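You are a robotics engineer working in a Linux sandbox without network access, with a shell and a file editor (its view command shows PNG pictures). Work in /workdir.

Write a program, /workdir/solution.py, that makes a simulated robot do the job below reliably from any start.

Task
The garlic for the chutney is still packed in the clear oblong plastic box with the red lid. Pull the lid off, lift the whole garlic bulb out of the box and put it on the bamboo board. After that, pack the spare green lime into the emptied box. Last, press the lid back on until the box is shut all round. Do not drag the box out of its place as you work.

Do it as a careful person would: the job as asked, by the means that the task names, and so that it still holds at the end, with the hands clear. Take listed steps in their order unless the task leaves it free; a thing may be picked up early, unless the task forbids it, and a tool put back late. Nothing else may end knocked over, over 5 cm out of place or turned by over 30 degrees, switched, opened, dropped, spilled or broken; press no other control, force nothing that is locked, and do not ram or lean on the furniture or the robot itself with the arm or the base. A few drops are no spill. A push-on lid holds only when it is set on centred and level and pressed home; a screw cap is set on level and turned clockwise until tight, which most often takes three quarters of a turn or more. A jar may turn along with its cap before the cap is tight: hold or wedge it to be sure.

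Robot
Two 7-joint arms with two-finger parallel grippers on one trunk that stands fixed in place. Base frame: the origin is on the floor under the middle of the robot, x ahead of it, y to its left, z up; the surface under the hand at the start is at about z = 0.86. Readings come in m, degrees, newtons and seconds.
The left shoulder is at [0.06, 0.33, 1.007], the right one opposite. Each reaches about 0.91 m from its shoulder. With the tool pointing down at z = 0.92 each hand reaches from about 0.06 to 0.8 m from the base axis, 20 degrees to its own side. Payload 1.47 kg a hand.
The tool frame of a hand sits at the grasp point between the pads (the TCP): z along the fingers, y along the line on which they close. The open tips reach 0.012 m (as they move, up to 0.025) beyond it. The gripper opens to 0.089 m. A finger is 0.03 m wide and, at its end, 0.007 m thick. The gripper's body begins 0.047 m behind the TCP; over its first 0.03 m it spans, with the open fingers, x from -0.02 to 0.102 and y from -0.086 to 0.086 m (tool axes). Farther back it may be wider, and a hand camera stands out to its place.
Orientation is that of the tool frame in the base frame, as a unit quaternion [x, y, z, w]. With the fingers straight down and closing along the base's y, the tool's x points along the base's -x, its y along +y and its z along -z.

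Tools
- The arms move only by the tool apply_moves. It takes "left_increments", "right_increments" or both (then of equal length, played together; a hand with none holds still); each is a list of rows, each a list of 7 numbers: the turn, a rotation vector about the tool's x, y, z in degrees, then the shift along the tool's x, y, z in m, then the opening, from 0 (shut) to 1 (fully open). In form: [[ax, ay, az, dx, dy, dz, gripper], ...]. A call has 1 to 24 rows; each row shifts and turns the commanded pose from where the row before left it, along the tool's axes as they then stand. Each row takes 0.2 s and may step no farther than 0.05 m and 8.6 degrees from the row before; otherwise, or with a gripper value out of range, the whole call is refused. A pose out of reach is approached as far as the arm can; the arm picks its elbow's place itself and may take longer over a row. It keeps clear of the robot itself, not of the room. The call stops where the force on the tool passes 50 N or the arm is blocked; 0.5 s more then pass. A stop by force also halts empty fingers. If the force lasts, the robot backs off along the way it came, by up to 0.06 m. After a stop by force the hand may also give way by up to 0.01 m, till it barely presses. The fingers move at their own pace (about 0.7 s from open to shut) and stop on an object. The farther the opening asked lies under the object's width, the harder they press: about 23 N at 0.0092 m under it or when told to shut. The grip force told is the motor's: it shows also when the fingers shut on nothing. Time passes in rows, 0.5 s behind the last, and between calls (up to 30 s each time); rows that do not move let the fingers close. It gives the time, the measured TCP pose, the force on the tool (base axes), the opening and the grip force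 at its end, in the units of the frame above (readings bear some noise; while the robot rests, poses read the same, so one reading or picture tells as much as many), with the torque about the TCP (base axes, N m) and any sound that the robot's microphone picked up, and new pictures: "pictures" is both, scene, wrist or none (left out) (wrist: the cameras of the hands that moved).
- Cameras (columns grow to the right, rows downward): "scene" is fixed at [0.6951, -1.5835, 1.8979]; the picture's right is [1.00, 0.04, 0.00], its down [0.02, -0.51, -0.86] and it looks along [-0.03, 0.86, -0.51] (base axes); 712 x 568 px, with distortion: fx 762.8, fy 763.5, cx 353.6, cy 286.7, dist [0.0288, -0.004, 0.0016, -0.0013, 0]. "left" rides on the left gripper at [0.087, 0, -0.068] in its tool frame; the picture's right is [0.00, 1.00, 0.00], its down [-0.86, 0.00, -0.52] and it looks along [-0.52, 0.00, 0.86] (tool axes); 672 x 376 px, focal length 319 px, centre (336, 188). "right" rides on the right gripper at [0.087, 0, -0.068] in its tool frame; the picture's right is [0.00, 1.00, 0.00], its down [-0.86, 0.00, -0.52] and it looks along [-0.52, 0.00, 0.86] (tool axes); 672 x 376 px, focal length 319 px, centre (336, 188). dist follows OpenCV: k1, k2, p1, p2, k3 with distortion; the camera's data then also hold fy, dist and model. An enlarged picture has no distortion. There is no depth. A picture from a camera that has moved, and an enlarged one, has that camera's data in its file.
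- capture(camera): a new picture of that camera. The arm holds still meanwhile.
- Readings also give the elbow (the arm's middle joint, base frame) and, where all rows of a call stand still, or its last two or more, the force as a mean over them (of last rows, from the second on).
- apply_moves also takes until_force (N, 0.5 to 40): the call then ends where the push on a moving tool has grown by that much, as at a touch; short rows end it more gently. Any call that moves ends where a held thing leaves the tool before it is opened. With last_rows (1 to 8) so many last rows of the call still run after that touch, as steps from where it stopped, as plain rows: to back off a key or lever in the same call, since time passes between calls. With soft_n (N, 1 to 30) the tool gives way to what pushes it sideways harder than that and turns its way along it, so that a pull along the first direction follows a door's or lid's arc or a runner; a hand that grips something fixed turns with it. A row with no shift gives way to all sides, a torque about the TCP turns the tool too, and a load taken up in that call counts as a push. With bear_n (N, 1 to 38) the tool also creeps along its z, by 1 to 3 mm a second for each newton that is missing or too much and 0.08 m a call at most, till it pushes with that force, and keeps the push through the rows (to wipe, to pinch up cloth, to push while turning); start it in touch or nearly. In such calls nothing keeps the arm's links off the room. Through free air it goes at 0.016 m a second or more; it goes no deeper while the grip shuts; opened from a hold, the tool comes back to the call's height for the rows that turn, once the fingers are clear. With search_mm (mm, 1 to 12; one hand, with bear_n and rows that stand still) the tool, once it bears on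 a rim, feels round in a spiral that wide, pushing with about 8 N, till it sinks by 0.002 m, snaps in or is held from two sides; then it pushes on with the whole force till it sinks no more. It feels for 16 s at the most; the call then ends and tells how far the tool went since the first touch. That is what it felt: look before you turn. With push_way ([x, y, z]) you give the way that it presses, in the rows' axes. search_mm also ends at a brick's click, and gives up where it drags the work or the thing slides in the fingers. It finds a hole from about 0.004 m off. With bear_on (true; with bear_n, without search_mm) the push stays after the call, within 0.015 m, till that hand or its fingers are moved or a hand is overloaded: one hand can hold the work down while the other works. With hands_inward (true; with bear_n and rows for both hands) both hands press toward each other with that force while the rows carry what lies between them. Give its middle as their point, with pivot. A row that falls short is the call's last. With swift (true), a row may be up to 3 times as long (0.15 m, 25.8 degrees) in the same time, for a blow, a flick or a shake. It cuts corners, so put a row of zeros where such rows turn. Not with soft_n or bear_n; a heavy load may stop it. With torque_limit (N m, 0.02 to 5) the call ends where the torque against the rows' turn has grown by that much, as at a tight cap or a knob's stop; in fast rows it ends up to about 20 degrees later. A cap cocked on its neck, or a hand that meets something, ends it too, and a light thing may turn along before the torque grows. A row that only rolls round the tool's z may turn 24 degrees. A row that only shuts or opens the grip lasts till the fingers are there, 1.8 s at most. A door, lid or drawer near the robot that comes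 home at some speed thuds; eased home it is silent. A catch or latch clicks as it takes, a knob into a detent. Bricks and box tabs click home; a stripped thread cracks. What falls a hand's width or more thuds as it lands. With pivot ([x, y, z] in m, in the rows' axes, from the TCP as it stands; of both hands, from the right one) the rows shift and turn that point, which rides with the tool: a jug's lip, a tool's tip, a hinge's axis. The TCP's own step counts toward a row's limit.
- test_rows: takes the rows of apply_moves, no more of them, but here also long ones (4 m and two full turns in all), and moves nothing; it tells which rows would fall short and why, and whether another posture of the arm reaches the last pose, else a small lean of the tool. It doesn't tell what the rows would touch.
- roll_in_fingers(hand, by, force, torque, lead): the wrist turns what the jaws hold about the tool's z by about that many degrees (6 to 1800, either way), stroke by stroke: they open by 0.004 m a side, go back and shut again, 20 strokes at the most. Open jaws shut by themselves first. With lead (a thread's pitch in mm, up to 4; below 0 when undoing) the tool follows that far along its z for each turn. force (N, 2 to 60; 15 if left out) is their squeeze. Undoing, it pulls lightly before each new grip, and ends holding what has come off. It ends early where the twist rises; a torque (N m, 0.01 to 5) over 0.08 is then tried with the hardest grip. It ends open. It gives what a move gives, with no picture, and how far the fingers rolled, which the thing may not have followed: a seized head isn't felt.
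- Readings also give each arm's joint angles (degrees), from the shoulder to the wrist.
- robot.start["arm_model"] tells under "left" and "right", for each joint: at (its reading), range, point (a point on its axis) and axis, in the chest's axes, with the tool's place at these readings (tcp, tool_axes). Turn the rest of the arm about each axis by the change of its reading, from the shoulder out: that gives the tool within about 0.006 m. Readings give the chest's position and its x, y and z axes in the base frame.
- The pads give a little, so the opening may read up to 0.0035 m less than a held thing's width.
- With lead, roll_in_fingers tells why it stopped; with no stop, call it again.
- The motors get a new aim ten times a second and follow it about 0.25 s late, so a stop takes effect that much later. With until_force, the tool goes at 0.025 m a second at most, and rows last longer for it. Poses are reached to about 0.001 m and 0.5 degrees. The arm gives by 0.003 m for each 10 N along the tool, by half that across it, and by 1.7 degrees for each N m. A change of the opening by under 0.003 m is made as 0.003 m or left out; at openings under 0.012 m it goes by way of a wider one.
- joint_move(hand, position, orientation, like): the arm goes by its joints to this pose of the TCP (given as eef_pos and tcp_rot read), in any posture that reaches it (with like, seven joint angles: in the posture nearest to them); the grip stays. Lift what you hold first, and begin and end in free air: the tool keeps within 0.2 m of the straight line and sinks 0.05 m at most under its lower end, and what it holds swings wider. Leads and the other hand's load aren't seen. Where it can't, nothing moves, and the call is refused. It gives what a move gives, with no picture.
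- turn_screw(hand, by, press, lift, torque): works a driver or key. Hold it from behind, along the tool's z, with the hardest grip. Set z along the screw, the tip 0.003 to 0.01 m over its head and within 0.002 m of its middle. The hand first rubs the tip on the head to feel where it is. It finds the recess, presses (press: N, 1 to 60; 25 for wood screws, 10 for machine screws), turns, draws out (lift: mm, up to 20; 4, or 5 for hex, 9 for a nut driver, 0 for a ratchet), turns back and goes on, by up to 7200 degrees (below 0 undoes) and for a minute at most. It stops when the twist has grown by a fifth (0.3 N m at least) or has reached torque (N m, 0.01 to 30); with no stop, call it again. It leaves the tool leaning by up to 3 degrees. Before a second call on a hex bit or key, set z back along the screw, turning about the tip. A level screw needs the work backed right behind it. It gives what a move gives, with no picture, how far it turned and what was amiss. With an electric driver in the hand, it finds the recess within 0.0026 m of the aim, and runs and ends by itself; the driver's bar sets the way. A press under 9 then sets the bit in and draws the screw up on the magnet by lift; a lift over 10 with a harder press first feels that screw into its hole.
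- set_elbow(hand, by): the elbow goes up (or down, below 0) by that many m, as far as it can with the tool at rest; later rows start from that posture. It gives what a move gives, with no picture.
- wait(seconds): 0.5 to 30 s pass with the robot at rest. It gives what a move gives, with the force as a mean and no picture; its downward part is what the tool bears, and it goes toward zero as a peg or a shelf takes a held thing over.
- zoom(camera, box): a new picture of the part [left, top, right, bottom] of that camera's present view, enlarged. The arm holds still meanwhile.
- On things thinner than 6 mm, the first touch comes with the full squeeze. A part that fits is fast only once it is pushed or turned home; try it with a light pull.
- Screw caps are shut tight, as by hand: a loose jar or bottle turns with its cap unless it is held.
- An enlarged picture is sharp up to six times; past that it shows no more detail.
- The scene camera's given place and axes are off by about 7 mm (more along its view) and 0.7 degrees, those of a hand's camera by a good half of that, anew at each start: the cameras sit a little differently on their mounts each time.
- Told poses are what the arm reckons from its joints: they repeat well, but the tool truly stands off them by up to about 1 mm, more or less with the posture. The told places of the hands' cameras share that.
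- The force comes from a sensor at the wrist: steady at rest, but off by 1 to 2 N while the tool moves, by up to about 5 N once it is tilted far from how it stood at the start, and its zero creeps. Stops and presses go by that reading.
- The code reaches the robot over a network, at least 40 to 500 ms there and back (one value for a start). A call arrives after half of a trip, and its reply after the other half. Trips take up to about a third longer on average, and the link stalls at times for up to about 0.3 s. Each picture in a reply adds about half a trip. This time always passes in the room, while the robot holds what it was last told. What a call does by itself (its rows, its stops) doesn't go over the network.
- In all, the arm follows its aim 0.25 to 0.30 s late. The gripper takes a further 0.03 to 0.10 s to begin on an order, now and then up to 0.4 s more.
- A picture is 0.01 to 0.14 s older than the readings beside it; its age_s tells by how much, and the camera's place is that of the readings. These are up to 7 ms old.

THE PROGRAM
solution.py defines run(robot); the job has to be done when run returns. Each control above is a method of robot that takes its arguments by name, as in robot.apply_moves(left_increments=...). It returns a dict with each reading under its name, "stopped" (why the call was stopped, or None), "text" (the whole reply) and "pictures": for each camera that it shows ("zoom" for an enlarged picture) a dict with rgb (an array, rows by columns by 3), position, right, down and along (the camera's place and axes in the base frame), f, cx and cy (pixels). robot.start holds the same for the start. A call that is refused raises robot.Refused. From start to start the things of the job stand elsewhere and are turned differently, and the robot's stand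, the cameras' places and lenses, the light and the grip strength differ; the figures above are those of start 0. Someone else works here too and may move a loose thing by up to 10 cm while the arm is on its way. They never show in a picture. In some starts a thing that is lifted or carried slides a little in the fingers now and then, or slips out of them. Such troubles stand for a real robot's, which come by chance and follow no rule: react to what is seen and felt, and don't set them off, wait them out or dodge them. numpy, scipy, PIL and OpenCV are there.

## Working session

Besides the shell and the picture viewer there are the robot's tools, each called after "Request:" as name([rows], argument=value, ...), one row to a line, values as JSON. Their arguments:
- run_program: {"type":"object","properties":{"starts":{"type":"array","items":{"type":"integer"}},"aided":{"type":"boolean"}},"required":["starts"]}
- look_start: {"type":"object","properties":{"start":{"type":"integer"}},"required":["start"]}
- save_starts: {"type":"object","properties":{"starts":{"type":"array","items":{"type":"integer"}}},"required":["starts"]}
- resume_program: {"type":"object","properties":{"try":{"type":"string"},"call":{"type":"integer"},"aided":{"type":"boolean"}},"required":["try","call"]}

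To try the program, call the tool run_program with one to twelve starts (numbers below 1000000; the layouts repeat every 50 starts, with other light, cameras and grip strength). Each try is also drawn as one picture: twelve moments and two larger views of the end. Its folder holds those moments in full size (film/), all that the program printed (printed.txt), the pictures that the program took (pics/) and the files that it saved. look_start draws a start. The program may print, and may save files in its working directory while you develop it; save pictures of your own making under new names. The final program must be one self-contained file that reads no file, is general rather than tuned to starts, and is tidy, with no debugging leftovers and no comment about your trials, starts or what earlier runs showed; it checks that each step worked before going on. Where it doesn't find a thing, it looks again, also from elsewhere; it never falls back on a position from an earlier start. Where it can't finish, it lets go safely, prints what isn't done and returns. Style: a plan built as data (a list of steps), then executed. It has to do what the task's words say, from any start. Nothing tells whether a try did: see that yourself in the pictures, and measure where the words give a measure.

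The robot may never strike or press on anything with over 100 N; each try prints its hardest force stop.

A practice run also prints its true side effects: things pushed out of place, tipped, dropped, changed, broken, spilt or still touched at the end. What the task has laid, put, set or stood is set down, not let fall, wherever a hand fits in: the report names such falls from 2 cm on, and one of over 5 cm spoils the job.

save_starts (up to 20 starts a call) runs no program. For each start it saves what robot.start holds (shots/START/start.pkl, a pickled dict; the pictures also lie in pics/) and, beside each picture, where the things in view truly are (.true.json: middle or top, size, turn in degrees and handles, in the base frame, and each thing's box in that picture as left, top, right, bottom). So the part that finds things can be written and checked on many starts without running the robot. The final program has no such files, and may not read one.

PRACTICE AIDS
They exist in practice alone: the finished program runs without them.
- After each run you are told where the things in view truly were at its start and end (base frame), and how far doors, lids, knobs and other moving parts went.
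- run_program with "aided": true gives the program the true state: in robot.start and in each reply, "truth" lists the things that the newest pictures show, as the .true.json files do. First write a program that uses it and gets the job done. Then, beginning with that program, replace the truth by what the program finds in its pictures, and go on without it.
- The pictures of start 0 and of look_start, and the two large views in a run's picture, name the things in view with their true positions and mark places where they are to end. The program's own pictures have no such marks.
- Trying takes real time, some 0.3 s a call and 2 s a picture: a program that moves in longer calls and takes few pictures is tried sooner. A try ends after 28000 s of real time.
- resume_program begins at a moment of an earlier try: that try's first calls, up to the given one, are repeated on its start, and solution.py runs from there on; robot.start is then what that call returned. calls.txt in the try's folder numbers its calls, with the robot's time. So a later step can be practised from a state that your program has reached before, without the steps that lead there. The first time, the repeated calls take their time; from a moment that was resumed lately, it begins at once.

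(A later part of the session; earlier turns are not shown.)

```bash
cd /workdir && cat src/dev.py src/x1.py logm.py; ls runs
```

```text
# ---------------------------------------------------------------- dev harness
import pickle, sys, traceback
np.set_printoptions(precision=4, suppress=True, linewidth=200)
LOG = []
class Spy:
    def __init__(s, r):
        s.last = r.start; s.r = r; s.start = r.start; s.Refused = r.Refused; s.n = 0; s.truth = {}; s.elbow = 0; s.note(r.start, 'start')
    def note(s, l, tag):
        for t in l.get('truth', []):
            if 'centre' in t and t['name'] in ('lid', 'food box', 'lime', 'garlic bulb', 'bamboo board'):
                o = s.truth.get(t['name'])
                if o and np.linalg.norm(np.array(o['centre']) - t['centre']) > 0.0012:
                    print('      TRUE', t['name'], o['centre'], '->', t['centre'], t.get('yaw'), t.get('tilt'))
                s.truth[t['name']] = t
        for k, p in l.get('pictures', {}).items():
            LOG.append(dict(tag=tag, n=s.n, cam=k, pic={**p, 'rgb': cv2.imencode('.png', p['rgb'])[1]}, truth=dict(s.truth),
                            read={a: b for a, b in l.items() if a.startswith(('left', 'right'))}))
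    def __getattr__(s, name):
        f = getattr(s.r, name)
        def g(**kw):
            st = [x.name for x in traceback.extract_stack() if x.name not in ('g', 'call', 'run', 'carry_out', '<module>', 'RUN', 'main', '<lambda>', 'w', '_run_code', '_run_module_as_main', 'move')]
            tag = '/'.join(st[-4:])
            try: l = f(**kw)
            except s.Refused as e:
                print('   REFUSED', tag, e); raise
            s.n += 1
            l = {**{k: v for k, v in s.last.items() if k.startswith(('left', 'right', 'time'))}, **l}; s.last = l
            h = kw.get('hand') or kw.get('camera') or ('left' if 'left_increments' in kw else 'right')
            if h == 'scene': h = 'right'
            R = Rotation.from_quat(l[h + '_tcp_rot']).as_matrix()
            ex = [x[:150] for x in l.get('text','').split('\n') if not x.startswith(('left_', 'right_', 'time', 'chest', 'left joints', 'right joints', 'stopped in', 'stops so', 'truth', 'picture'))]
            if name != 'capture':
                print(f"   {s.n:3d} t={l['time']} {tag} {h[0]} p={l[h+'_eef_pos']} hd={np.degrees(np.arctan2(R[1,0],R[0,0])):.1f} tl={np.degrees(np.arccos(-R[2,2])):.1f} F={l[h+'_ft_force']} w={l[h+'_width']} ey={l[h+'_elbow'][1]:.2f}",
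                      'STOP ' + str(l['stopped'])[:90] if l['stopped'] else '', ex or '')
            elif ex != ['taken']: print(f'   {s.n:3d} picture {tag}', ex or '')
            s.elbow = max(s.elbow, l['left_elbow'][1])
            s.note(l, tag)
            return l
        return g
def desc(T): return None if T is None else f'{place_of(T)} {turn_of(T).round(2)}'
_fl, _fb, _sb = fit_lid, fit_box, spot_ball
def fit_lid(*a, **k):
    try: r = _fl(*a, **k)
    except Setback as e: print('      fit_lid fails', e, globals().get('DBG') if isinstance(globals().get('DBG'), list) else ''); raise
    print('      lid', desc(r.pose), DBG); LOG[-1]['fit'] = r.pose; return r
def fit_box(*a, **k):
    r = _fb(*a, **k); print('      box', desc(r), DBG); LOG[-1]['box'] = r; return r
def spot_ball(v, b, f):
    r = _sb(v, b, f); print('      ball', b.name, r); return r
_view = Arm.view
def view(self):
    v = _view(self); LOG[-1]['mount'] = self.mount; return v
Arm.view = view
RUN = run
def run(robot):
    spy = Spy(robot)
    try: RUN(spy)
    finally:
        print('max elbow y', spy.elbow)
        pickle.dump(LOG, open('log.pkl', 'wb'))
def RUN(robot):
    job=Job(robot); rng=np.random.default_rng(int(abs(robot.start['left_eef_pos'][0])*1e4))
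    for st in PLAN[:2]:
        for k in range(3):
            if carry_out(job,st): break
    low=Job.lower_lid
    for c in range(5):
        a=rng.uniform(0,2*np.pi); e=np.array([np.cos(a),np.sin(a)])*0.0012*(c>0); y=rng.choice([-.6,.6])*(c>0)
        Job.lower_lid=lambda s,seat,held: low(s,seat@shift(*e)@turn(z=y),held)
        ok=carry_out(job,PLAN[4]); print('RESULT seat',e*1000,y,ok,robot.truth['lid']['centre'],robot.truth['lid']['tilt'],desc(between(job.box@SEAT,job.lid)))
        if ok:
            job.right.heard=''
            ok=carry_out(job,PLAN[5]); print('RESULT press',ok,robot.truth['lid']['centre'],robot.truth['lid']['tilt'],round(job.lid[2,3]-job.shut_height,4))
        if c<4:
            for k in range(3):
                ok=carry_out(job,PLAN[1]); print('RESULT open',ok)
                if ok: break
    job.withdraw()
import pickle,sys,cv2,numpy as np
def load(run):
    L=pickle.load(open(f'/workdir/runs/{run}/log.pkl','rb'))
    for e in L: e['pic']['rgb']=cv2.imdecode(e['pic']['rgb'],1)
    return L
def sheet(ims,cols,scale=1,out='/workdir/m.png',labels=None):
    ims=[cv2.resize(np.ascontiguousarray(i),None,fx=scale,fy=scale,interpolation=cv2.INTER_AREA if scale<1 else cv2.INTER_CUBIC) for i in ims]
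    w=max(i.shape[1] for i in ims);h=max(i.shape[0] for i in ims);rows=(len(ims)+cols-1)//cols
    W=np.zeros((h*rows,w*cols,3),np.uint8)
    for k,i in enumerate(ims):
        if i.ndim==2: i=np.dstack([i]*3)
        i=i.copy()
        if labels: cv2.putText(i,str(labels[k]),(3,14),0,0.45,(255,255,0),1)
        W[k//cols*h:k//cols*h+i.shape[0],k%cols*w:k%cols*w+i.shape[1]]=i
    cv2.imwrite(out,W[...,::-1])
if __name__=='__main__':
    L=load(sys.argv[1]); L=[e for e in L if len(sys.argv)<3 or e['tag'] in sys.argv[2:]]
    sheet([e['pic']['rgb'] for e in L],5,0.55,labels=[e['tag']+' '+e['cam'] for e in L])
003_start0
004_start2
005_start0
006_start0
007_start0
008_start1
008_start12
008_start19
008_start22
008_start3
008_start8
009_start1
010_start1
011_start1
012_start8
013_start1
014_start1
015_start1
015_start19
015_start22
015_start3
```

```bash
cd /workdir && grep -hE "lower_lid|press_lid|RESULT|snap|pop|heard|slipped" runs/015_start1/printed.txt | cut -c1-260 | head -150
```

```text
    40 t=78.6 open_box/take_lid r p=[0.545, -0.0129, 0.9651] hd=0.1 tl=0.4 F=[0.0, -0.4, -0.6] w=0.012 ey=-0.25  ['heard: pop']
    70 t=129.0 set_lid_on/lower_lid r p=[0.5766, -0.0193, 0.9656] hd=-0.5 tl=4.9 F=[0.1, -0.1, -0.4] w=0.012 ey=-0.24  
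    71 t=130.3 set_lid_on/lower_lid/feel r p=[0.577, -0.019, 0.9646] hd=-0.5 tl=5.0 F=[-0.1, -0.4, 0.9] w=0.012 ey=-0.24 STOP stopped in row 3 (right hand): the force on the tool changed by as much as was asked; the  
    72 t=132.2 set_lid_on/lower_lid/feel r p=[0.5775, -0.0173, 0.9619] hd=-0.8 tl=5.4 F=[-0.1, -0.4, -0.1] w=0.012 ey=-0.24 STOP stopped in row 6 (right hand): the force on the tool changed by as much as was asked; the  
    73 t=134.2 set_lid_on/lower_lid/feel r p=[0.5781, -0.0158, 0.9599] hd=-0.8 tl=3.9 F=[0.2, 0.0, 0.6] w=0.012 ey=-0.23 STOP stopped in row 7 (right hand): the force on the tool changed by as much as was asked; the  
    74 t=135.7 set_lid_on/lower_lid/feel r p=[0.578, -0.0153, 0.9599] hd=-0.8 tl=2.6 F=[-0.3, -0.2, 1.4] w=0.012 ey=-0.23 STOP stopped in row 4 (right hand): the force on the tool changed by as much as was asked; the  
    75 t=137.2 set_lid_on/lower_lid/release r p=[0.5786, -0.0163, 0.9591] hd=-0.8 tl=2.7 F=[-0.1, -0.1, 0.0] w=0.0221 ey=-0.23  
    76 t=139.3 set_lid_on/lower_lid/release r p=[0.5773, -0.0204, 1.0589] hd=-0.8 tl=2.7 F=[-0.5, -0.3, 0.1] w=0.0221 ey=-0.23  
RESULT seat [ 0. -0.] 0.0 True [0.581, 0.03, 0.921] 0 [ 0.0006 -0.0007  0.0011] [ 0.39 -0.05  1.49]
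    81 t=148.4 press_lid/travel r p=[0.5814, 0.0259, 0.9596] hd=1.0 tl=0.1 F=[-0.3, -0.1, 0.1] w=0.0 ey=-0.20  
    82 t=149.3 press_lid r p=[0.5814, 0.0264, 0.9513] hd=1.0 tl=0.1 F=[0.2, -0.3, 0.1] w=0.0 ey=-0.20  
    83 t=151.0 press_lid r p=[0.583, 0.0273, 0.9479] hd=1.3 tl=0.7 F=[-6.0, -5.1, 25.9] w=0.0 ey=-0.20  ['heard: snap']
    84 t=152.7 press_lid r p=[0.5814, 0.0265, 0.9978] hd=1.1 tl=0.3 F=[-0.3, -0.4, 0.1] w=0.0 ey=-0.20  
RESULT press True [0.581, 0.03, 0.919] 0 0.0001
   110 t=198.4 open_box/take_lid r p=[0.5449, -0.0134, 0.9652] hd=0.8 tl=0.4 F=[0.0, -0.2, -0.5] w=0.012 ey=-0.25  ['heard: pop']
RESULT open True
   140 t=248.8 set_lid_on/lower_lid r p=[0.5785, -0.0206, 0.9671] hd=0.3 tl=5.4 F=[-0.3, -0.3, -0.2] w=0.012 ey=-0.24  
   141 t=250.5 set_lid_on/lower_lid/feel r p=[0.5789, -0.0202, 0.9574] hd=0.3 tl=5.7 F=[-0.2, -0.3, -0.3] w=0.012 ey=-0.24  
   142 t=252.2 set_lid_on/lower_lid/feel r p=[0.5814, -0.0161, 0.957] hd=0.3 tl=5.7 F=[-0.1, -0.1, -0.6] w=0.012 ey=-0.24  
   143 t=253.6 set_lid_on/lower_lid/feel r p=[0.5814, -0.0151, 0.9558] hd=0.2 tl=3.1 F=[0.0, -0.4, 1.5] w=0.012 ey=-0.23  
   144 t=254.9 set_lid_on/lower_lid/feel r p=[0.5824, -0.0129, 0.9548] hd=0.1 tl=0.7 F=[0.3, -0.3, 2.3] w=0.012 ey=-0.22  
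   145 t=256.4 set_lid_on/lower_lid/release r p=[0.5816, -0.0131, 0.9543] hd=0.1 tl=0.5 F=[-0.2, -0.3, -0.2] w=0.0221 ey=-0.22  
   146 t=258.5 set_lid_on/lower_lid/release r p=[0.5822, -0.0141, 1.0543] hd=0.1 tl=0.5 F=[0.0, -0.3, -0.1] w=0.0221 ey=-0.22  
RESULT seat [ 1.0058 -0.6545] -0.6 False [0.583, 0.03, 0.925] 7 [ 0.0021 -0.0005  0.0056] [ 6.83  1.23 -0.57]
RESULT open True
   189 t=328.0 set_lid_on/lower_lid r p=[0.5795, -0.0219, 0.967] hd=-0.7 tl=4.6 F=[0.1, -0.2, -0.5] w=0.012 ey=-0.23  
   190 t=329.4 set_lid_on/lower_lid/feel r p=[0.5799, -0.0217, 0.9642] hd=-0.7 tl=4.5 F=[0.0, -0.3, 0.1] w=0.012 ey=-0.23 STOP stopped in row 4 (right hand): the force on the tool changed by as much as was asked; the  
   191 t=330.7 set_lid_on/lower_lid/feel r p=[0.5801, -0.0213, 0.9647] hd=-0.7 tl=4.4 F=[-0.2, -0.3, 0.8] w=0.012 ey=-0.23 STOP stopped in row 3 (right hand): the force on the tool changed by as much as was asked; the  
   192 t=332.8 set_lid_on/lower_lid/feel r p=[0.5819, -0.0195, 0.9634] hd=-0.7 tl=3.5 F=[-0.1, -0.3, 0.9] w=0.012 ey=-0.23 STOP stopped in row 7 (right hand): the force on the tool changed by as much as was asked; the  
   193 t=334.4 set_lid_on/lower_lid/feel r p=[0.5815, -0.0199, 0.9629] hd=-0.8 tl=2.1 F=[-0.3, -1.0, 1.4] w=0.012 ey=-0.22 STOP stopped in row 5 (right hand): the force on the tool changed by as much as was asked; the  
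   194 t=335.9 set_lid_on/lower_lid/release r p=[0.5806, -0.0205, 0.9629] hd=-0.9 tl=2.0 F=[0.1, -0.4, 2.0] w=0.0221 ey=-0.22  
   195 t=338.0 set_lid_on/lower_lid/release r p=[0.5802, -0.0236, 1.0621] hd=-0.9 tl=1.7 F=[-0.2, -0.2, -0.4] w=0.0221 ey=-0.23  
RESULT seat [ 0.6652 -0.9988] -0.6 False [0.585, 0.031, 0.926] 9 [0.0018 0.0027 0.0059] [-9.93 -0.28  2.17]
RESULT open True
   240 t=408.6 set_lid_on/lower_lid r p=[0.57, -0.0278, 0.9673] hd=-1.1 tl=5.7 F=[0.1, 0.1, -0.8] w=0.012 ey=-0.23  
   241 t=410.0 set_lid_on/lower_lid/feel r p=[0.5703, -0.028, 0.9641] hd=-1.1 tl=5.7 F=[-0.6, -0.5, 0.6] w=0.012 ey=-0.23 STOP stopped in row 4 (right hand): the force on the tool changed by as much as was asked; the  
   242 t=411.6 set_lid_on/lower_lid/feel r p=[0.5715, -0.0267, 0.964] hd=-1.3 tl=5.5 F=[-0.3, -0.6, 1.1] w=0.012 ey=-0.23 STOP stopped in row 4 (right hand): the force on the tool changed by as much as was asked; the  
   243 t=413.2 set_lid_on/lower_lid/feel r p=[0.571, -0.0267, 0.9631] hd=-1.3 tl=5.0 F=[-0.4, -0.1, 1.1] w=0.012 ey=-0.23 STOP stopped in row 5 (right hand): the force on the tool changed by as much as was asked; the  
   244 t=414.5 set_lid_on/lower_lid/feel r p=[0.5715, -0.0264, 0.9634] hd=-1.3 tl=4.0 F=[-0.2, -0.2, 1.1] w=0.012 ey=-0.22 STOP stopped in row 3 (right hand): the force on the tool changed by as much as was asked; the  
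   245 t=416.5 set_lid_on/lower_lid/release r p=[0.5707, -0.0268, 0.9624] hd=-1.3 tl=3.7 F=[-0.1, -0.3, -0.3] w=0.0221 ey=-0.22  
   246 t=418.6 set_lid_on/lower_lid/release r p=[0.5699, -0.0335, 1.062] hd=-1.3 tl=3.7 F=[0.1, -0.1, -0.3] w=0.0221 ey=-0.23  
RESULT seat [-1.1554  0.3242] -0.6 False [0.572, 0.016, 0.93] 10 [-0.0032 -0.006   0.0107] [ 6.79 -7.33 -0.15]
RESULT open True
   289 t=487.5 set_lid_on/lower_lid r p=[0.5718, -0.0283, 0.9659] hd=1.8 tl=4.9 F=[0.1, 0.2, -0.5] w=0.012 ey=-0.21  
   290 t=488.9 set_lid_on/lower_lid/feel r p=[0.5729, -0.0288, 0.9645] hd=1.8 tl=5.1 F=[-0.1, 0.0, 1.1] w=0.012 ey=-0.21 STOP stopped in row 3 (right hand): the force on the tool changed by as much as was asked; the  
   291 t=490.8 set_lid_on/lower_lid/feel r p=[0.5736, -0.0266, 0.9633] hd=1.4 tl=5.3 F=[0.8, -0.1, 1.0] w=0.012 ey=-0.21 STOP stopped in row 6 (right hand): the force on the tool changed by as much as was asked; the  
   292 t=492.3 set_lid_on/lower_lid/feel r p=[0.5731, -0.0269, 0.9631] hd=1.3 tl=4.9 F=[-0.1, -0.4, 1.3] w=0.012 ey=-0.21 STOP stopped in row 4 (right hand): the force on the tool changed by as much as was asked; the  
   293 t=493.8 set_lid_on/lower_lid/feel r p=[0.5734, -0.0268, 0.9637] hd=1.2 tl=3.7 F=[0.0, -0.1, 1.6] w=0.012 ey=-0.21 STOP stopped in row 4 (right hand): the force on the tool changed by as much as was asked; the  
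   294 t=495.4 set_lid_on/lower_lid/release r p=[0.573, -0.027, 0.9624] hd=1.7 tl=3.6 F=[0.3, -0.3, -0.5] w=0.0221 ey=-0.21  
   295 t=497.5 set_lid_on/lower_lid/release r p=[0.5726, -0.0331, 1.0623] hd=1.7 tl=3.6 F=[-0.2, -0.3, -0.3] w=0.0221 ey=-0.22  
RESULT seat [-1.1947 -0.1121] 0.6 False [0.573, 0.018, 0.929] 7 [-0.0035 -0.0026  0.009 ] [ 0.82 -7.41  1.98]
```

```bash
cd /workdir && ls runs/015_start1 runs/015_start1/film | head -50; cat start0/pics/000_scene.true.json 2>/dev/null | head -60; ls shots | head -40
```

```text
runs/015_start1:
calls.txt
film
film.png
log.pkl
pics
printed.txt
solution.py

runs/015_start1/film:
00_0s.png
01_27s.png
02_57s.png
03_86s.png
04_110s.png
05_139s.png
06_168s.png
07_213s.png
08_267s.png
09_333s.png
10_415s.png
11_505s.png
0
1
10
11
12
13
14
15
16
17
18
19
2
20
21
22
23
24
25
26
27
28
29
3
4
5
6
7
8
9
```

```bash
cd /workdir && for s in 3 19 22; do echo == $s; grep -hE "lower_lid|press_lid r|RESULT|snap|pop|heard|slipped" runs/015_start$s/printed.txt | sed -e 's/stopped in row \([0-9]*\) (right hand): the force on the tool changed by as much as was asked; the/F\1/' -e 's/set_lid_on\///' -e 's/ey=[-0-9.]*//' | cut -c1-200 | grep -v "release r" ; done | head -170
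```

```text
== 3
    39 t=74.9 open_box/take_lid/grasp r p=[0.4941, -0.0606, 0.9489] hd=-0.2 tl=0.6 F=[0.3, -3.1, 0.4] w=0.012   ['heard: pop']
Not yet done: pull the lid off (the load slipped out of the right hand)
    92 t=158.0 lower_lid r p=[0.5273, -0.0683, 0.9635] hd=-0.4 tl=6.8 F=[0.8, -0.6, 2.2] w=0.012   
    93 t=159.4 lower_lid/feel r p=[0.527, -0.0681, 0.9606] hd=-0.5 tl=6.8 F=[0.1, -0.4, 1.2] w=0.012  STOP F4  
    94 t=161.2 lower_lid/feel r p=[0.5278, -0.0664, 0.9602] hd=-0.1 tl=6.6 F=[0.2, -0.5, 1.6] w=0.012  STOP F5  
    95 t=162.4 lower_lid/feel r p=[0.5274, -0.0668, 0.9614] hd=-0.2 tl=6.2 F=[0.2, -0.1, 1.6] w=0.012  STOP F3  
    96 t=163.7 lower_lid/feel r p=[0.5275, -0.067, 0.9614] hd=-0.3 tl=5.6 F=[0.5, 0.2, 2.0] w=0.012  STOP F3  
RESULT seat [0. 0.] 0.0 False [0.528, -0.021, 0.93] 10 [-0.0023 -0.0027  0.0124] [ 7.22 -7.18  0.64]
Not yet done: pull the lid off (the load slipped out of the right hand)
RESULT open False
RESULT open True
Not yet done: set the lid on the box (the load slipped out of the right hand)
RESULT seat [-1.0108 -0.6468] 0.6 False [0.495, -0.136, 0.878] 0 [-0.0429 -0.1308 -0.0397] [ 0.53 -0.05 -5.69]
RESULT open True
   178 t=285.2 lower_lid r p=[0.5288, -0.0645, 0.962] hd=0.1 tl=6.8 F=[0.4, 0.0, -0.1] w=0.012   
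   179 t=286.9 lower_lid/feel r p=[0.5296, -0.0644, 0.9521] hd=0.1 tl=6.8 F=[0.3, 0.0, -0.4] w=0.012   
   180 t=288.6 lower_lid/feel r p=[0.5315, -0.0607, 0.9512] hd=0.1 tl=6.8 F=[0.3, -0.7, -0.3] w=0.012   
   181 t=290.0 lower_lid/feel r p=[0.5321, -0.0595, 0.9517] hd=0.1 tl=4.3 F=[0.2, -0.2, 1.1] w=0.012  STOP F2  
   182 t=291.6 lower_lid/feel r p=[0.5334, -0.0582, 0.9507] hd=0.1 tl=2.5 F=[0.2, -0.3, 1.1] w=0.012  STOP F3  
RESULT seat [1.0886 0.5049] -0.6 True [0.534, -0.013, 0.921] 0 [0.0024 0.0021 0.0026] [ 0.35  0.13 -0.2 ]
   190 t=304.9 press_lid r p=[0.5326, -0.0117, 0.9529] hd=-0.5 tl=0.3 F=[0.0, -0.2, 0.5] w=0.0   
   191 t=306.6 press_lid r p=[0.535, -0.0099, 0.9487] hd=-0.3 tl=1.2 F=[-6.1, -5.1, 28.8] w=0.0   
   192 t=308.1 press_lid r p=[0.5323, -0.012, 0.999] hd=-0.5 tl=0.4 F=[0.1, -0.1, -0.1] w=0.0   
RESULT press False [0.534, -0.014, 0.921] 0 0.0013
   217 t=350.9 open_box/take_lid/grasp r p=[0.4994, -0.0558, 0.9503] hd=-0.3 tl=0.1 F=[0.2, -2.8, 0.9] w=0.012   ['heard: pop']
RESULT open True
Not yet done: set the lid on the box (the load slipped out of the right hand)
RESULT seat [-0.4756 -1.1017] 0.6 False [0.534, -0.087, 0.9] 44 [-0.0218 -0.1477 -0.0396] [ 0.35  0.04 -0.1 ]
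RESULT open False
RESULT open False
RESULT open False
RESULT seat [ 0.8237 -0.8727] -0.6 False [0.534, -0.087, 0.9] 44 [ 0.0021 -0.0736 -0.0196] [43.38  0.34  0.93]
== 19
    40 t=90.2 open_box/take_lid r p=[0.3919, -0.0636, 0.9654] hd=0.0 tl=0.3 F=[0.1, 0.3, -0.7] w=0.0119   ['heard: pop']
    70 t=149.8 lower_lid r p=[0.4263, -0.0701, 0.965] hd=-0.1 tl=5.7 F=[-0.1, 0.6, -0.2] w=0.0119   
    71 t=151.8 lower_lid/feel r p=[0.4259, -0.0707, 0.9554] hd=-0.1 tl=5.7 F=[0.4, 0.2, -0.2] w=0.0119   
    72 t=153.8 lower_lid/feel r p=[0.4286, -0.0665, 0.9551] hd=-0.1 tl=5.7 F=[-0.2, -0.2, -0.2] w=0.0119   
    73 t=155.7 lower_lid/feel r p=[0.4291, -0.0649, 0.9545] hd=0.1 tl=3.6 F=[0.0, 0.0, -0.3] w=0.0119  STOP F3  
    74 t=157.3 lower_lid/feel r p=[0.4295, -0.0637, 0.9525] hd=0.1 tl=1.1 F=[0.0, 0.4, -0.4] w=0.0119   
RESULT seat [-0.  0.] -0.0 True [0.432, -0.021, 0.921] 0 [ 0.0011 -0.0003  0.0015] [ 0.18  0.21 -0.13]
    82 t=173.0 press_lid r p=[0.4294, -0.0219, 0.9538] hd=-0.3 tl=0.5 F=[0.0, 0.4, -0.1] w=0.0   
    83 t=175.0 press_lid r p=[0.432, -0.0194, 0.9478] hd=-0.2 tl=1.3 F=[-5.0, -4.0, 28.4] w=0.0   ['heard: snap']
    84 t=176.8 press_lid r p=[0.429, -0.0229, 1.0003] hd=-0.2 tl=0.6 F=[0.1, 0.2, -0.4] w=0.0   
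RESULT press True [0.432, -0.021, 0.919] 0 -0.0004
   110 t=228.1 open_box/take_lid r p=[0.395, -0.063, 0.9655] hd=-0.3 tl=0.4 F=[-0.3, 0.5, -0.5] w=0.0119   ['heard: pop']
RESULT open True
   140 t=288.4 lower_lid r p=[0.4277, -0.0714, 0.9641] hd=0.4 tl=5.5 F=[0.3, 0.4, -0.4] w=0.0119   
   141 t=290.4 lower_lid/feel r p=[0.4283, -0.0709, 0.9538] hd=0.5 tl=5.6 F=[0.0, 0.4, 0.3] w=0.0119   
   142 t=292.5 lower_lid/feel r p=[0.4303, -0.0667, 0.9541] hd=0.5 tl=5.5 F=[-0.1, 0.0, 0.0] w=0.0119   
   143 t=294.4 lower_lid/feel r p=[0.4303, -0.0655, 0.9543] hd=0.6 tl=3.6 F=[0.3, 0.6, -0.1] w=0.0119  STOP F3  
   144 t=295.9 lower_lid/feel r p=[0.4304, -0.0661, 0.9537] hd=0.5 tl=2.4 F=[-0.3, 0.5, 0.1] w=0.0119  STOP F3  
RESULT seat [ 0.9655 -0.7127] 0.6 False [0.434, -0.021, 0.924] 4 [ 0.0022 -0.0002  0.0051] [ 3.11  2.97 -0.12]
   160 t=325.7 open_box/take_lid/feel r p=[0.4327, -0.0645, 0.9501] hd=-0.2 tl=4.0 F=[0.4, 0.5, -0.1] w=0.0357  STOP F6  ['heard: snap']
Not yet done: pull the lid off (the load slipped out of the right hand)
RESULT open False
   189 t=382.7 open_box/take_lid/grasp r p=[0.3954, -0.0616, 0.9507] hd=-0.8 tl=0.3 F=[0.1, 2.1, -0.3] w=0.0119   ['heard: pop']
RESULT open True
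   220 t=445.6 lower_lid r p=[0.4304, -0.0692, 0.9644] hd=-0.1 tl=5.8 F=[0.4, 0.3, -0.5] w=0.0119   
   221 t=447.6 lower_lid/feel r p=[0.4307, -0.0687, 0.9541] hd=-0.1 tl=5.8 F=[0.4, 0.2, 0.0] w=0.0119   
   222 t=449.6 lower_lid/feel r p=[0.4324, -0.0644, 0.9542] hd=-0.1 tl=5.8 F=[0.2, 0.3, 0.0] w=0.0119   
   223 t=451.7 lower_lid/feel r p=[0.4336, -0.063, 0.9547] hd=-0.0 tl=3.8 F=[0.8, 0.1, 1.1] w=0.0119  STOP F3  
   224 t=453.5 lower_lid/feel r p=[0.4344, -0.062, 0.9527] hd=0.2 tl=1.6 F=[0.5, 0.3, 2.9] w=0.0119   
RESULT seat [ 0.9218 -0.7683] 0.6 True [0.437, -0.017, 0.921] 0 [0.0021 0.0015 0.0015] [-0.01  0.23  0.06]
   232 t=469.2 press_lid r p=[0.4341, -0.0185, 0.9521] hd=-0.8 tl=0.5 F=[0.3, 0.2, -0.4] w=0.0   
   233 t=471.2 press_lid r p=[0.4371, -0.0155, 0.9489] hd=-0.8 tl=1.3 F=[-5.4, -5.0, 31.8] w=0.0   
   234 t=473.1 press_lid r p=[0.4339, -0.0189, 0.998] hd=-0.9 tl=0.5 F=[0.4, 0.3, 0.1] w=0.0   
RESULT press False [0.437, -0.017, 0.921] 0 0.0011
   260 t=526.1 open_box/take_lid r p=[0.3989, -0.0602, 0.966] hd=-0.9 tl=0.4 F=[0.1, 0.4, -0.4] w=0.0119   ['heard: pop']
RESULT open True
   290 t=586.2 lower_lid r p=[0.4317, -0.0659, 0.9641] hd=-1.8 tl=5.0 F=[0.7, 0.3, -0.3] w=0.0119   
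   291 t=588.2 lower_lid/feel r p=[0.4315, -0.0655, 0.9548] hd=-1.8 tl=5.0 F=[0.7, 0.4, -0.5] w=0.0119   
   292 t=590.3 lower_lid/feel r p=[0.4337, -0.0612, 0.9541] hd=-1.6 tl=5.0 F=[0.4, -0.1, -0.4] w=0.0119   
   293 t=591.9 lower_lid/feel r p=[0.4344, -0.0596, 0.9532] hd=-1.6 tl=2.7 F=[0.5, 0.4, -0.4] w=0.0119   
   294 t=593.5 lower_lid/feel r p=[0.4349, -0.0589, 0.9514] hd=-1.4 tl=0.4 F=[0.5, 0.4, -0.2] w=0.0119   
RESULT seat [0.9189 0.7718] -0.6 True [0.439, -0.017, 0.921] 0 [0.0023 0.0008 0.0018] [ 0.33  0.12 -0.53]
   302 t=609.2 press_lid r p=[0.4363, -0.0176, 0.9528] hd=-1.8 tl=0.3 F=[0.7, 0.6, -0.1] w=0.0   
   303 t=611.2 press_lid r p=[0.4395, -0.0149, 0.9477] hd=-1.7 tl=0.7 F=[-4.9, -3.7, 30.2] w=0.0   ['heard: snap']
   304 t=613.0 press_lid r p=[0.4369, -0.0177, 0.9989] hd=-1.8 tl=0.1 F=[0.3, 0.7, 0.0] w=0.0   
RESULT press True [0.438, -0.017, 0.919] 0 -0.0
   330 t=664.3 open_box/take_lid r p=[0.4004, -0.0575, 0.9655] hd=-1.7 tl=0.3 F=[0.6, 0.5, -0.5] w=0.0119   ['heard: pop']
RESULT open True
   360 t=724.3 lower_lid r p=[0.4319, -0.066, 0.9649] hd=-2.1 tl=5.5 F=[0.9, 0.2, -0.3] w=0.0119   
   361 t=726.3 lower_lid/feel r p=[0.4321, -0.0658, 0.9543] hd=-2.1 tl=5.5 F=[0.9, 0.2, -0.1] w=0.0119   
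   362 t=728.3 lower_lid/feel r p=[0.4344, -0.0615, 0.9543] hd=-2.0 tl=5.5 F=[0.6, 0.0, 0.0] w=0.0119   
   363 t=730.5 lower_lid/feel r p=[0.4347, -0.0599, 0.9549] hd=-2.1 tl=3.8 F=[0.5, 0.2, -0.3] w=0.0119  STOP F3  
   364 t=732.2 lower_lid/feel r p=[0.4347, -0.0599, 0.9531] hd=-2.2 tl=2.8 F=[0.5, 0.7, -0.2] w=0.0119  STOP F3  
RESULT seat [1.1897 0.1567] -0.6 False [0.441, -0.016, 0.924] 4 [0.0025 0.0008 0.005 ] [ 3.02  3.05 -0.42]
== 22
    39 t=79.8 open_box/take_lid/grasp r p=[0.4484, -0.0109, 0.949] hd=-0.1 tl=0.3 F=[-0.2, -2.9, 0.1] w=0.012   ['heard: pop']
Not yet done: set the lid on the box (the load slipped out of the right hand)
RESULT seat [0. 0.] -0.0 False [0.464, -0.136, 0.878] 0 [-0.0225 -0.1486 -0.0413] [0.25 0.08 0.01]
RESULT open True
    98 t=179.9 lower_lid r p=[0.4817, -0.0204, 0.9651] hd=0.8 tl=5.9 F=[-0.1, 0.3, -0.4] w=0.012   
    99 t=181.7 lower_lid/feel r p=[0.4814, -0.0206, 0.9546] hd=0.8 tl=5.8 F=[0.2, -0.1, -0.3] w=0.012   
   100 t=183.4 lower_lid/feel r p=[0.4837, -0.0163, 0.9545] hd=0.8 tl=5.8 F=[-0.3, 0.0, -0.4] w=0.012   
   101 t=184.7 lower_lid/feel r p=[0.4848, -0.0144, 0.9551] hd=0.8 tl=3.7 F=[-0.2, -0.4, 2.1] w=0.012   
   102 t=186.1 lower_lid/feel r p=[0.485, -0.0128, 0.9537] hd=0.7 tl=1.2 F=[0.0, -0.5, 2.8] w=0.012   
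RESULT seat [ 0.9747 -0.7   ] 0.6 True [0.482, 0.031, 0.921] 0 [0.002  0.0015 0.0007] [0.06 0.24 0.37]
   110 t=199.9 press_lid r p=[0.4831, 0.033, 0.952] hd=0.6 tl=0.2 F=[0.2, 0.2, 0.1] w=0.0   
   111 t=201.7 press_lid r p=[0.4852, 0.0346, 0.949] hd=0.7 tl=1.0 F=[-6.0, -5.5, 30.4] w=0.0   
   112 t=203.4 press_lid r p=[0.4829, 0.0327, 0.9984] hd=0.6 tl=0.1 F=[0.0, 0.3, 0.2] w=0.0   
RESULT press False [0.482, 0.031, 0.921] 0 0.0012
   137 t=247.8 open_box/take_lid/grasp r p=[0.4492, -0.0098, 0.9508] hd=0.2 tl=0.5 F=[0.2, -2.4, 0.5] w=0.012   ['heard: pop']
RESULT open True
   168 t=302.8 lower_lid r p=[0.4821, -0.0184, 0.9647] hd=-0.9 tl=6.6 F=[-0.2, -0.1, -0.2] w=0.012   
   169 t=304.6 lower_lid/feel r p=[0.4824, -0.0177, 0.9549] hd=-0.7 tl=6.6 F=[0.1, 0.0, 0.0] w=0.012   
   170 t=306.4 lower_lid/feel r p=[0.4848, -0.014, 0.9542] hd=-0.7 tl=6.5 F=[-0.1, 0.0, -0.1] w=0.012   
   171 t=307.6 lower_lid/feel r p=[0.4855, -0.0122, 0.9531] hd=-0.7 tl=4.0 F=[0.1, 0.0, -0.3] w=0.012   
   172 t=309.0 lower_lid/feel r p=[0.4854, -0.0111, 0.9516] hd=-0.7 tl=1.7 F=[0.1, 0.3, -0.2] w=0.012   
RESULT seat [1.1913 0.1445] -0.6 True [0.485, 0.032, 0.921] 0 [0.0033 0.0013 0.0009] [ 0.17  0.32 -0.43]
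   180 t=322.8 press_lid r p=[0.4869, 0.0335, 0.952] hd=-0.6 tl=0.2 F=[0.2, 0.2, 0.1] w=0.0   
   181 t=324.6 press_lid r p=[0.489, 0.0364, 0.9477] hd=-0.5 tl=1.2 F=[-3.7, -4.4, 27.4] w=0.0   ['heard: snap']
   182 t=326.1 press_lid r p=[0.4865, 0.034, 0.9985] hd=-0.5 tl=0.1 F=[-0.1, 0.3, 0.1] w=0.0   
RESULT press True [0.485, 0.032, 0.919] 0 0.0002
   207 t=368.4 open_box/take_lid/grasp r p=[0.4521, -0.0086, 0.9497] hd=-0.6 tl=0.4 F=[0.5, -2.5, -0.1] w=0.012   ['heard: pop']
RESULT open True
   238 t=423.1 lower_lid r p=[0.4822, -0.0187, 0.9647] hd=-0.5 tl=6.8 F=[0.4, 0.4, 0.2] w=0.012   
   239 t=424.4 lower_lid/feel r p=[0.4829, -0.019, 0.964] hd=-0.6 tl=7.1 F=[0.0, 0.0, 0.6] w=0.012  STOP F3  
   240 t=426.2 lower_lid/feel r p=[0.4832, -0.0178, 0.9637] hd=-0.3 tl=7.1 F=[-0.1, 0.3, 1.2] w=0.012  STOP F5  
   241 t=427.6 lower_lid/feel r p=[0.4822, -0.0182, 0.9635] hd=-0.6 tl=6.5 F=[0.0, 0.1, 0.3] w=0.012  STOP F3  
   242 t=429.0 lower_lid/feel r p=[0.4826, -0.018, 0.9639] hd=-0.3 tl=5.9 F=[0.8, 0.3, 1.0] w=0.012  STOP F3  
RESULT seat [-1.1523 -0.335 ] 0.6 False [0.481, 0.026, 0.93] 10 [-0.0035 -0.0056  0.0103] [ 7.24 -6.96  1.99]
RESULT open True
   287 t=503.3 lower_lid r p=[0.4841, -0.0214, 0.9644] hd=0.8 tl=6.7 F=[0.1, 0.6, -0.4] w=0.012   
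   288 t=504.6 lower_lid/feel r p=[0.4852, -0.0215, 0.9639] hd=0.9 tl=6.7 F=[-0.1, 0.5, 0.7] w=0.012  STOP F3  
   289 t=506.2 lower_lid/feel r p=[0.4847, -0.0207, 0.9636] hd=0.6 tl=6.7 F=[0.2, 0.4, 1.0] w=0.012  STOP F4  
   290 t=507.6 lower_lid/feel r p=[0.4851, -0.0206, 0.9637] hd=0.6 tl=6.1 F=[0.3, 0.4, 1.0] w=0.012  STOP F3  
   291 t=509.2 lower_lid/feel r p=[0.4845, -0.0205, 0.9636] hd=0.5 tl=5.6 F=[0.1, 0.4, 1.1] w=0.012  STOP F4  
RESULT seat [-0.467  -1.1054] -0.6 False [0.482, 0.021, 0.933] 14 [-0.0036 -0.0084  0.0124] [12.03 -6.05 -0.06]
```

```bash
cd /workdir && for s in 1 3 19 22; do echo == $s; grep -hE "snap" runs/015_start$s/printed.txt | cut -c1-200; done; echo; grep -n -B6 -A3 "slipped" runs/015_start3/printed.txt | cut -c1-330 | head -70; grep -n -B6 -A3 "slipped" runs/015_start22/printed.txt | cut -c1-330 | head -70
```

```text
== 1
    83 t=151.0 press_lid r p=[0.583, 0.0273, 0.9479] hd=1.3 tl=0.7 F=[-6.0, -5.1, 25.9] w=0.0 ey=-0.20  ['heard: snap']
== 3
   183 t=293.1 set_lid_on/lower_lid/release r p=[0.5333, -0.0581, 0.9497] hd=0.1 tl=3.0 F=[0.4, -0.2, 0.2] w=0.022 ey=-0.26  ['heard: snap']
== 19
    83 t=175.0 press_lid r p=[0.432, -0.0194, 0.9478] hd=-0.2 tl=1.3 F=[-5.0, -4.0, 28.4] w=0.0 ey=-0.29  ['heard: snap']
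   160 t=325.7 open_box/take_lid/feel r p=[0.4327, -0.0645, 0.9501] hd=-0.2 tl=4.0 F=[0.4, 0.5, -0.1] w=0.0357 ey=-0.30 STOP stopped in row 6 (right hand): the force on the tool changed by as much as 
   225 t=455.3 set_lid_on/lower_lid/release r p=[0.4333, -0.0619, 0.9506] hd=0.3 tl=1.1 F=[0.2, 0.5, 0.0] w=0.0221 ey=-0.30  ['heard: snap']
   303 t=611.2 press_lid r p=[0.4395, -0.0149, 0.9477] hd=-1.7 tl=0.7 F=[-4.9, -3.7, 30.2] w=0.0 ey=-0.28  ['heard: snap']
== 22
   103 t=187.6 set_lid_on/lower_lid/release r p=[0.485, -0.0134, 0.952] hd=0.7 tl=0.9 F=[-0.3, 0.2, 0.1] w=0.022 ey=-0.26  ['heard: snap']
   181 t=324.6 press_lid r p=[0.489, 0.0364, 0.9477] hd=-0.5 tl=1.2 F=[-3.7, -4.4, 27.4] w=0.0 ey=-0.24  ['heard: snap']

42-      TRUE food box [0.531, -0.018, 0.89] -> [0.53, -0.02, 0.89] 0.0 0
43-      TRUE garlic bulb [0.53, -0.019, 0.89] -> [0.529, -0.021, 0.89] -90.0 3
44-      TRUE lid [0.531, -0.017, 0.919] -> [0.53, -0.016, 0.935] 0.0 0
45-      lid [ 0.5295 -0.0137  0.9366] [ 0.32  0.01 -0.48] [0.06]
46-    42 t=79.0 open_box/lay_lid/set_down/travel r p=[0.4813, -0.1294, 0.9704] hd=-0.1 tl=0.8 F=[-0.1, -0.4, 0.4] w=0.0 ey=-0.31 STOP stopped in row 5 (right hand): the held thing left the tool; the commanded pose is now the 
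47-      TRUE lid [0.53, -0.016, 0.935] -> [0.526, -0.046, 0.935] -1.0 3
48:Not yet done: pull the lid off (the load slipped out of the right hand)
49-    43 t=80.0 withdraw/let_go r p=[0.4811, -0.1297, 0.9765] hd=-0.1 tl=0.7 F=[0.0, -0.3, 0.1] w=0.0 ey=-0.31  
50-    44 t=81.5 withdraw/let_go/release r p=[0.4811, -0.1296, 0.9764] hd=-0.1 tl=0.7 F=[0.0, -0.1, 0.2] w=0.008 ey=-0.31  
51-    45 t=83.2 withdraw/let_go/release r p=[0.4815, -0.1303, 1.0362] hd=-0.1 tl=0.8 F=[0.0, -0.1, 0.4] w=0.008 ey=-0.31  
--
139-      TRUE lid [0.529, -0.018, 0.93] -> [0.529, -0.019, 0.946] -1.0 9
140-      lid [ 0.5286 -0.0167  0.9477] [ 4.49 -6.94 -0.63] [0.17]
141-   117 t=195.2 open_box/lay_lid/set_down/travel r p=[0.4997, -0.2122, 0.9707] hd=-0.7 tl=2.8 F=[0.1, 0.1, -0.4] w=0.012 ey=-0.33  
142-      TRUE lid [0.529, -0.019, 0.946] -> [0.502, -0.168, 0.942] -1.0 1
143-   118 t=195.8 open_box/lay_lid/set_down/feel r p=[0.5003, -0.2119, 0.9698] hd=-0.7 tl=2.8 F=[0.2, 0.0, -0.1] w=0.0 ey=-0.32 STOP stopped in row 1 (right hand): the held thing left the tool; the commanded pose is now the 
144-      TRUE lid [0.502, -0.168, 0.942] -> [0.489, -0.146, 0.88] -5.0 4
145:Not yet done: pull the lid off (the load slipped out of the right hand)
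146-   119 t=196.8 withdraw/let_go r p=[0.4999, -0.2118, 0.9763] hd=-0.7 tl=2.8 F=[0.3, 0.0, -0.2] w=0.0 ey=-0.33  
147-      TRUE lid [0.489, -0.146, 0.88] -> [0.489, -0.147, 0.878] -5.0 0
148-   120 t=198.2 withdraw/let_go/release r p=[0.4999, -0.2118, 0.9761] hd=-0.7 tl=2.8 F=[0.2, 0.0, -0.2] w=0.008 ey=-0.33  
--
173-      TRUE lid [0.489, -0.147, 0.878] -> [0.489, -0.144, 0.878] -5.0 0
174-   146 t=239.4 set_lid_on/take_lid r p=[0.4836, -0.1875, 0.9239] hd=-5.5 tl=0.4 F=[0.2, -0.1, -0.4] w=0.012 ey=-0.32  
175-      TRUE lid [0.489, -0.144, 0.878] -> [0.489, -0.145, 0.894] -5.0 0
176-      lid [ 0.4894 -0.1428  0.896 ] [-0.65  0.15 -5.71] [0.12]
177-   148 t=241.0 set_lid_on/travel r p=[0.4952, -0.1565, 0.9713] hd=-4.4 tl=0.3 F=[0.2, 0.1, 0.8] w=0.0 ey=-0.31 STOP stopped in row 4 (right hand): the held thing left the tool; the commanded pose is now the 
178-      TRUE lid [0.489, -0.145, 0.894] -> [0.496, -0.135, 0.882] -3.0 4
179:Not yet done: set the lid on the box (the load slipped out of the right hand)
180-   149 t=241.9 withdraw/let_go r p=[0.4946, -0.1563, 0.9773] hd=-4.2 tl=0.5 F=[0.2, -0.1, 0.3] w=0.0 ey=-0.31  
181-      TRUE lid [0.496, -0.135, 0.882] -> [0.495, -0.136, 0.878] -4.0 0
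182-   150 t=243.4 withdraw/let_go/release r p=[0.4946, -0.1563, 0.9774] hd=-4.2 tl=0.5 F=[0.3, -0.2, 0.3] w=0.008 ey=-0.31  
--
301-      TRUE lid [0.509, -0.162, 0.878] -> [0.509, -0.159, 0.878] -1.0 0
302-   244 t=398.4 set_lid_on/take_lid r p=[0.5077, -0.2016, 0.9239] hd=-0.9 tl=0.5 F=[-0.1, 0.1, -0.1] w=0.012 ey=-0.31  
303-      TRUE lid [0.509, -0.159, 0.878] -> [0.509, -0.159, 0.894] -1.0 0
304-      lid [ 0.5095 -0.1566  0.8958] [-0.59  0.08 -1.23] [0.12]
305-   246 t=400.7 set_lid_on/travel r p=[0.5255, -0.0932, 0.972] hd=-0.5 tl=0.9 F=[0.0, -0.1, 0.8] w=0.0 ey=-0.28 STOP stopped in row 7 (right hand): the held thing left the tool; the commanded pose is now the 
306-      TRUE lid [0.509, -0.159, 0.894] -> [0.534, -0.087, 0.9] 0.0 44
307:Not yet done: set the lid on the box (the load slipped out of the right hand)
308-   247 t=401.6 withdraw/let_go r p=[0.5253, -0.0933, 0.9775] hd=-0.5 tl=1.0 F=[0.1, 0.2, 0.2] w=0.0 ey=-0.28  
309-   248 t=403.0 withdraw/let_go/release r p=[0.5253, -0.0933, 0.9775] hd=-0.5 tl=1.0 F=[0.0, 0.2, 0.3] w=0.008 ey=-0.28  
310-   249 t=404.7 withdraw/let_go/release r p=[0.5254, -0.0945, 1.0382] hd=-0.5 tl=1.0 F=[-0.1, 0.3, 0.4] w=0.008 ey=-0.28  
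70-      TRUE lid [0.458, -0.119, 0.878] -> [0.458, -0.117, 0.878] 0.0 0
71-    66 t=130.2 set_lid_on/take_lid r p=[0.4594, -0.1597, 0.9246] hd=0.2 tl=0.3 F=[0.1, 0.0, -0.4] w=0.012 ey=-0.32  
72-      TRUE lid [0.458, -0.117, 0.878] -> [0.458, -0.117, 0.894] 0.0 0
73-      lid [ 0.4585 -0.1151  0.8952] [-1.   -0.    0.37] [0.13]
74-    68 t=132.1 set_lid_on/travel r p=[0.4643, -0.1276, 0.9711] hd=0.3 tl=0.5 F=[0.3, -0.1, -0.4] w=0.0 ey=-0.31 STOP stopped in row 4 (right hand): the held thing left the tool; the commanded pose is now the 
75-      TRUE lid [0.458, -0.117, 0.894] -> [0.464, -0.136, 0.878] 3.0 0
76:Not yet done: set the lid on the box (the load slipped out of the right hand)
77-    69 t=133.1 withdraw/let_go r p=[0.4639, -0.1276, 0.9776] hd=0.5 tl=0.4 F=[-0.1, 0.1, -0.2] w=0.0 ey=-0.32  
78-    70 t=134.7 withdraw/let_go/release r p=[0.4638, -0.1277, 0.9772] hd=0.5 tl=0.4 F=[-0.1, 0.0, -0.3] w=0.008 ey=-0.32  
79-    71 t=136.4 withdraw/let_go/release r p=[0.4645, -0.1278, 1.037] hd=0.5 tl=0.4 F=[-0.1, 0.0, -0.4] w=0.008 ey=-0.32  
```

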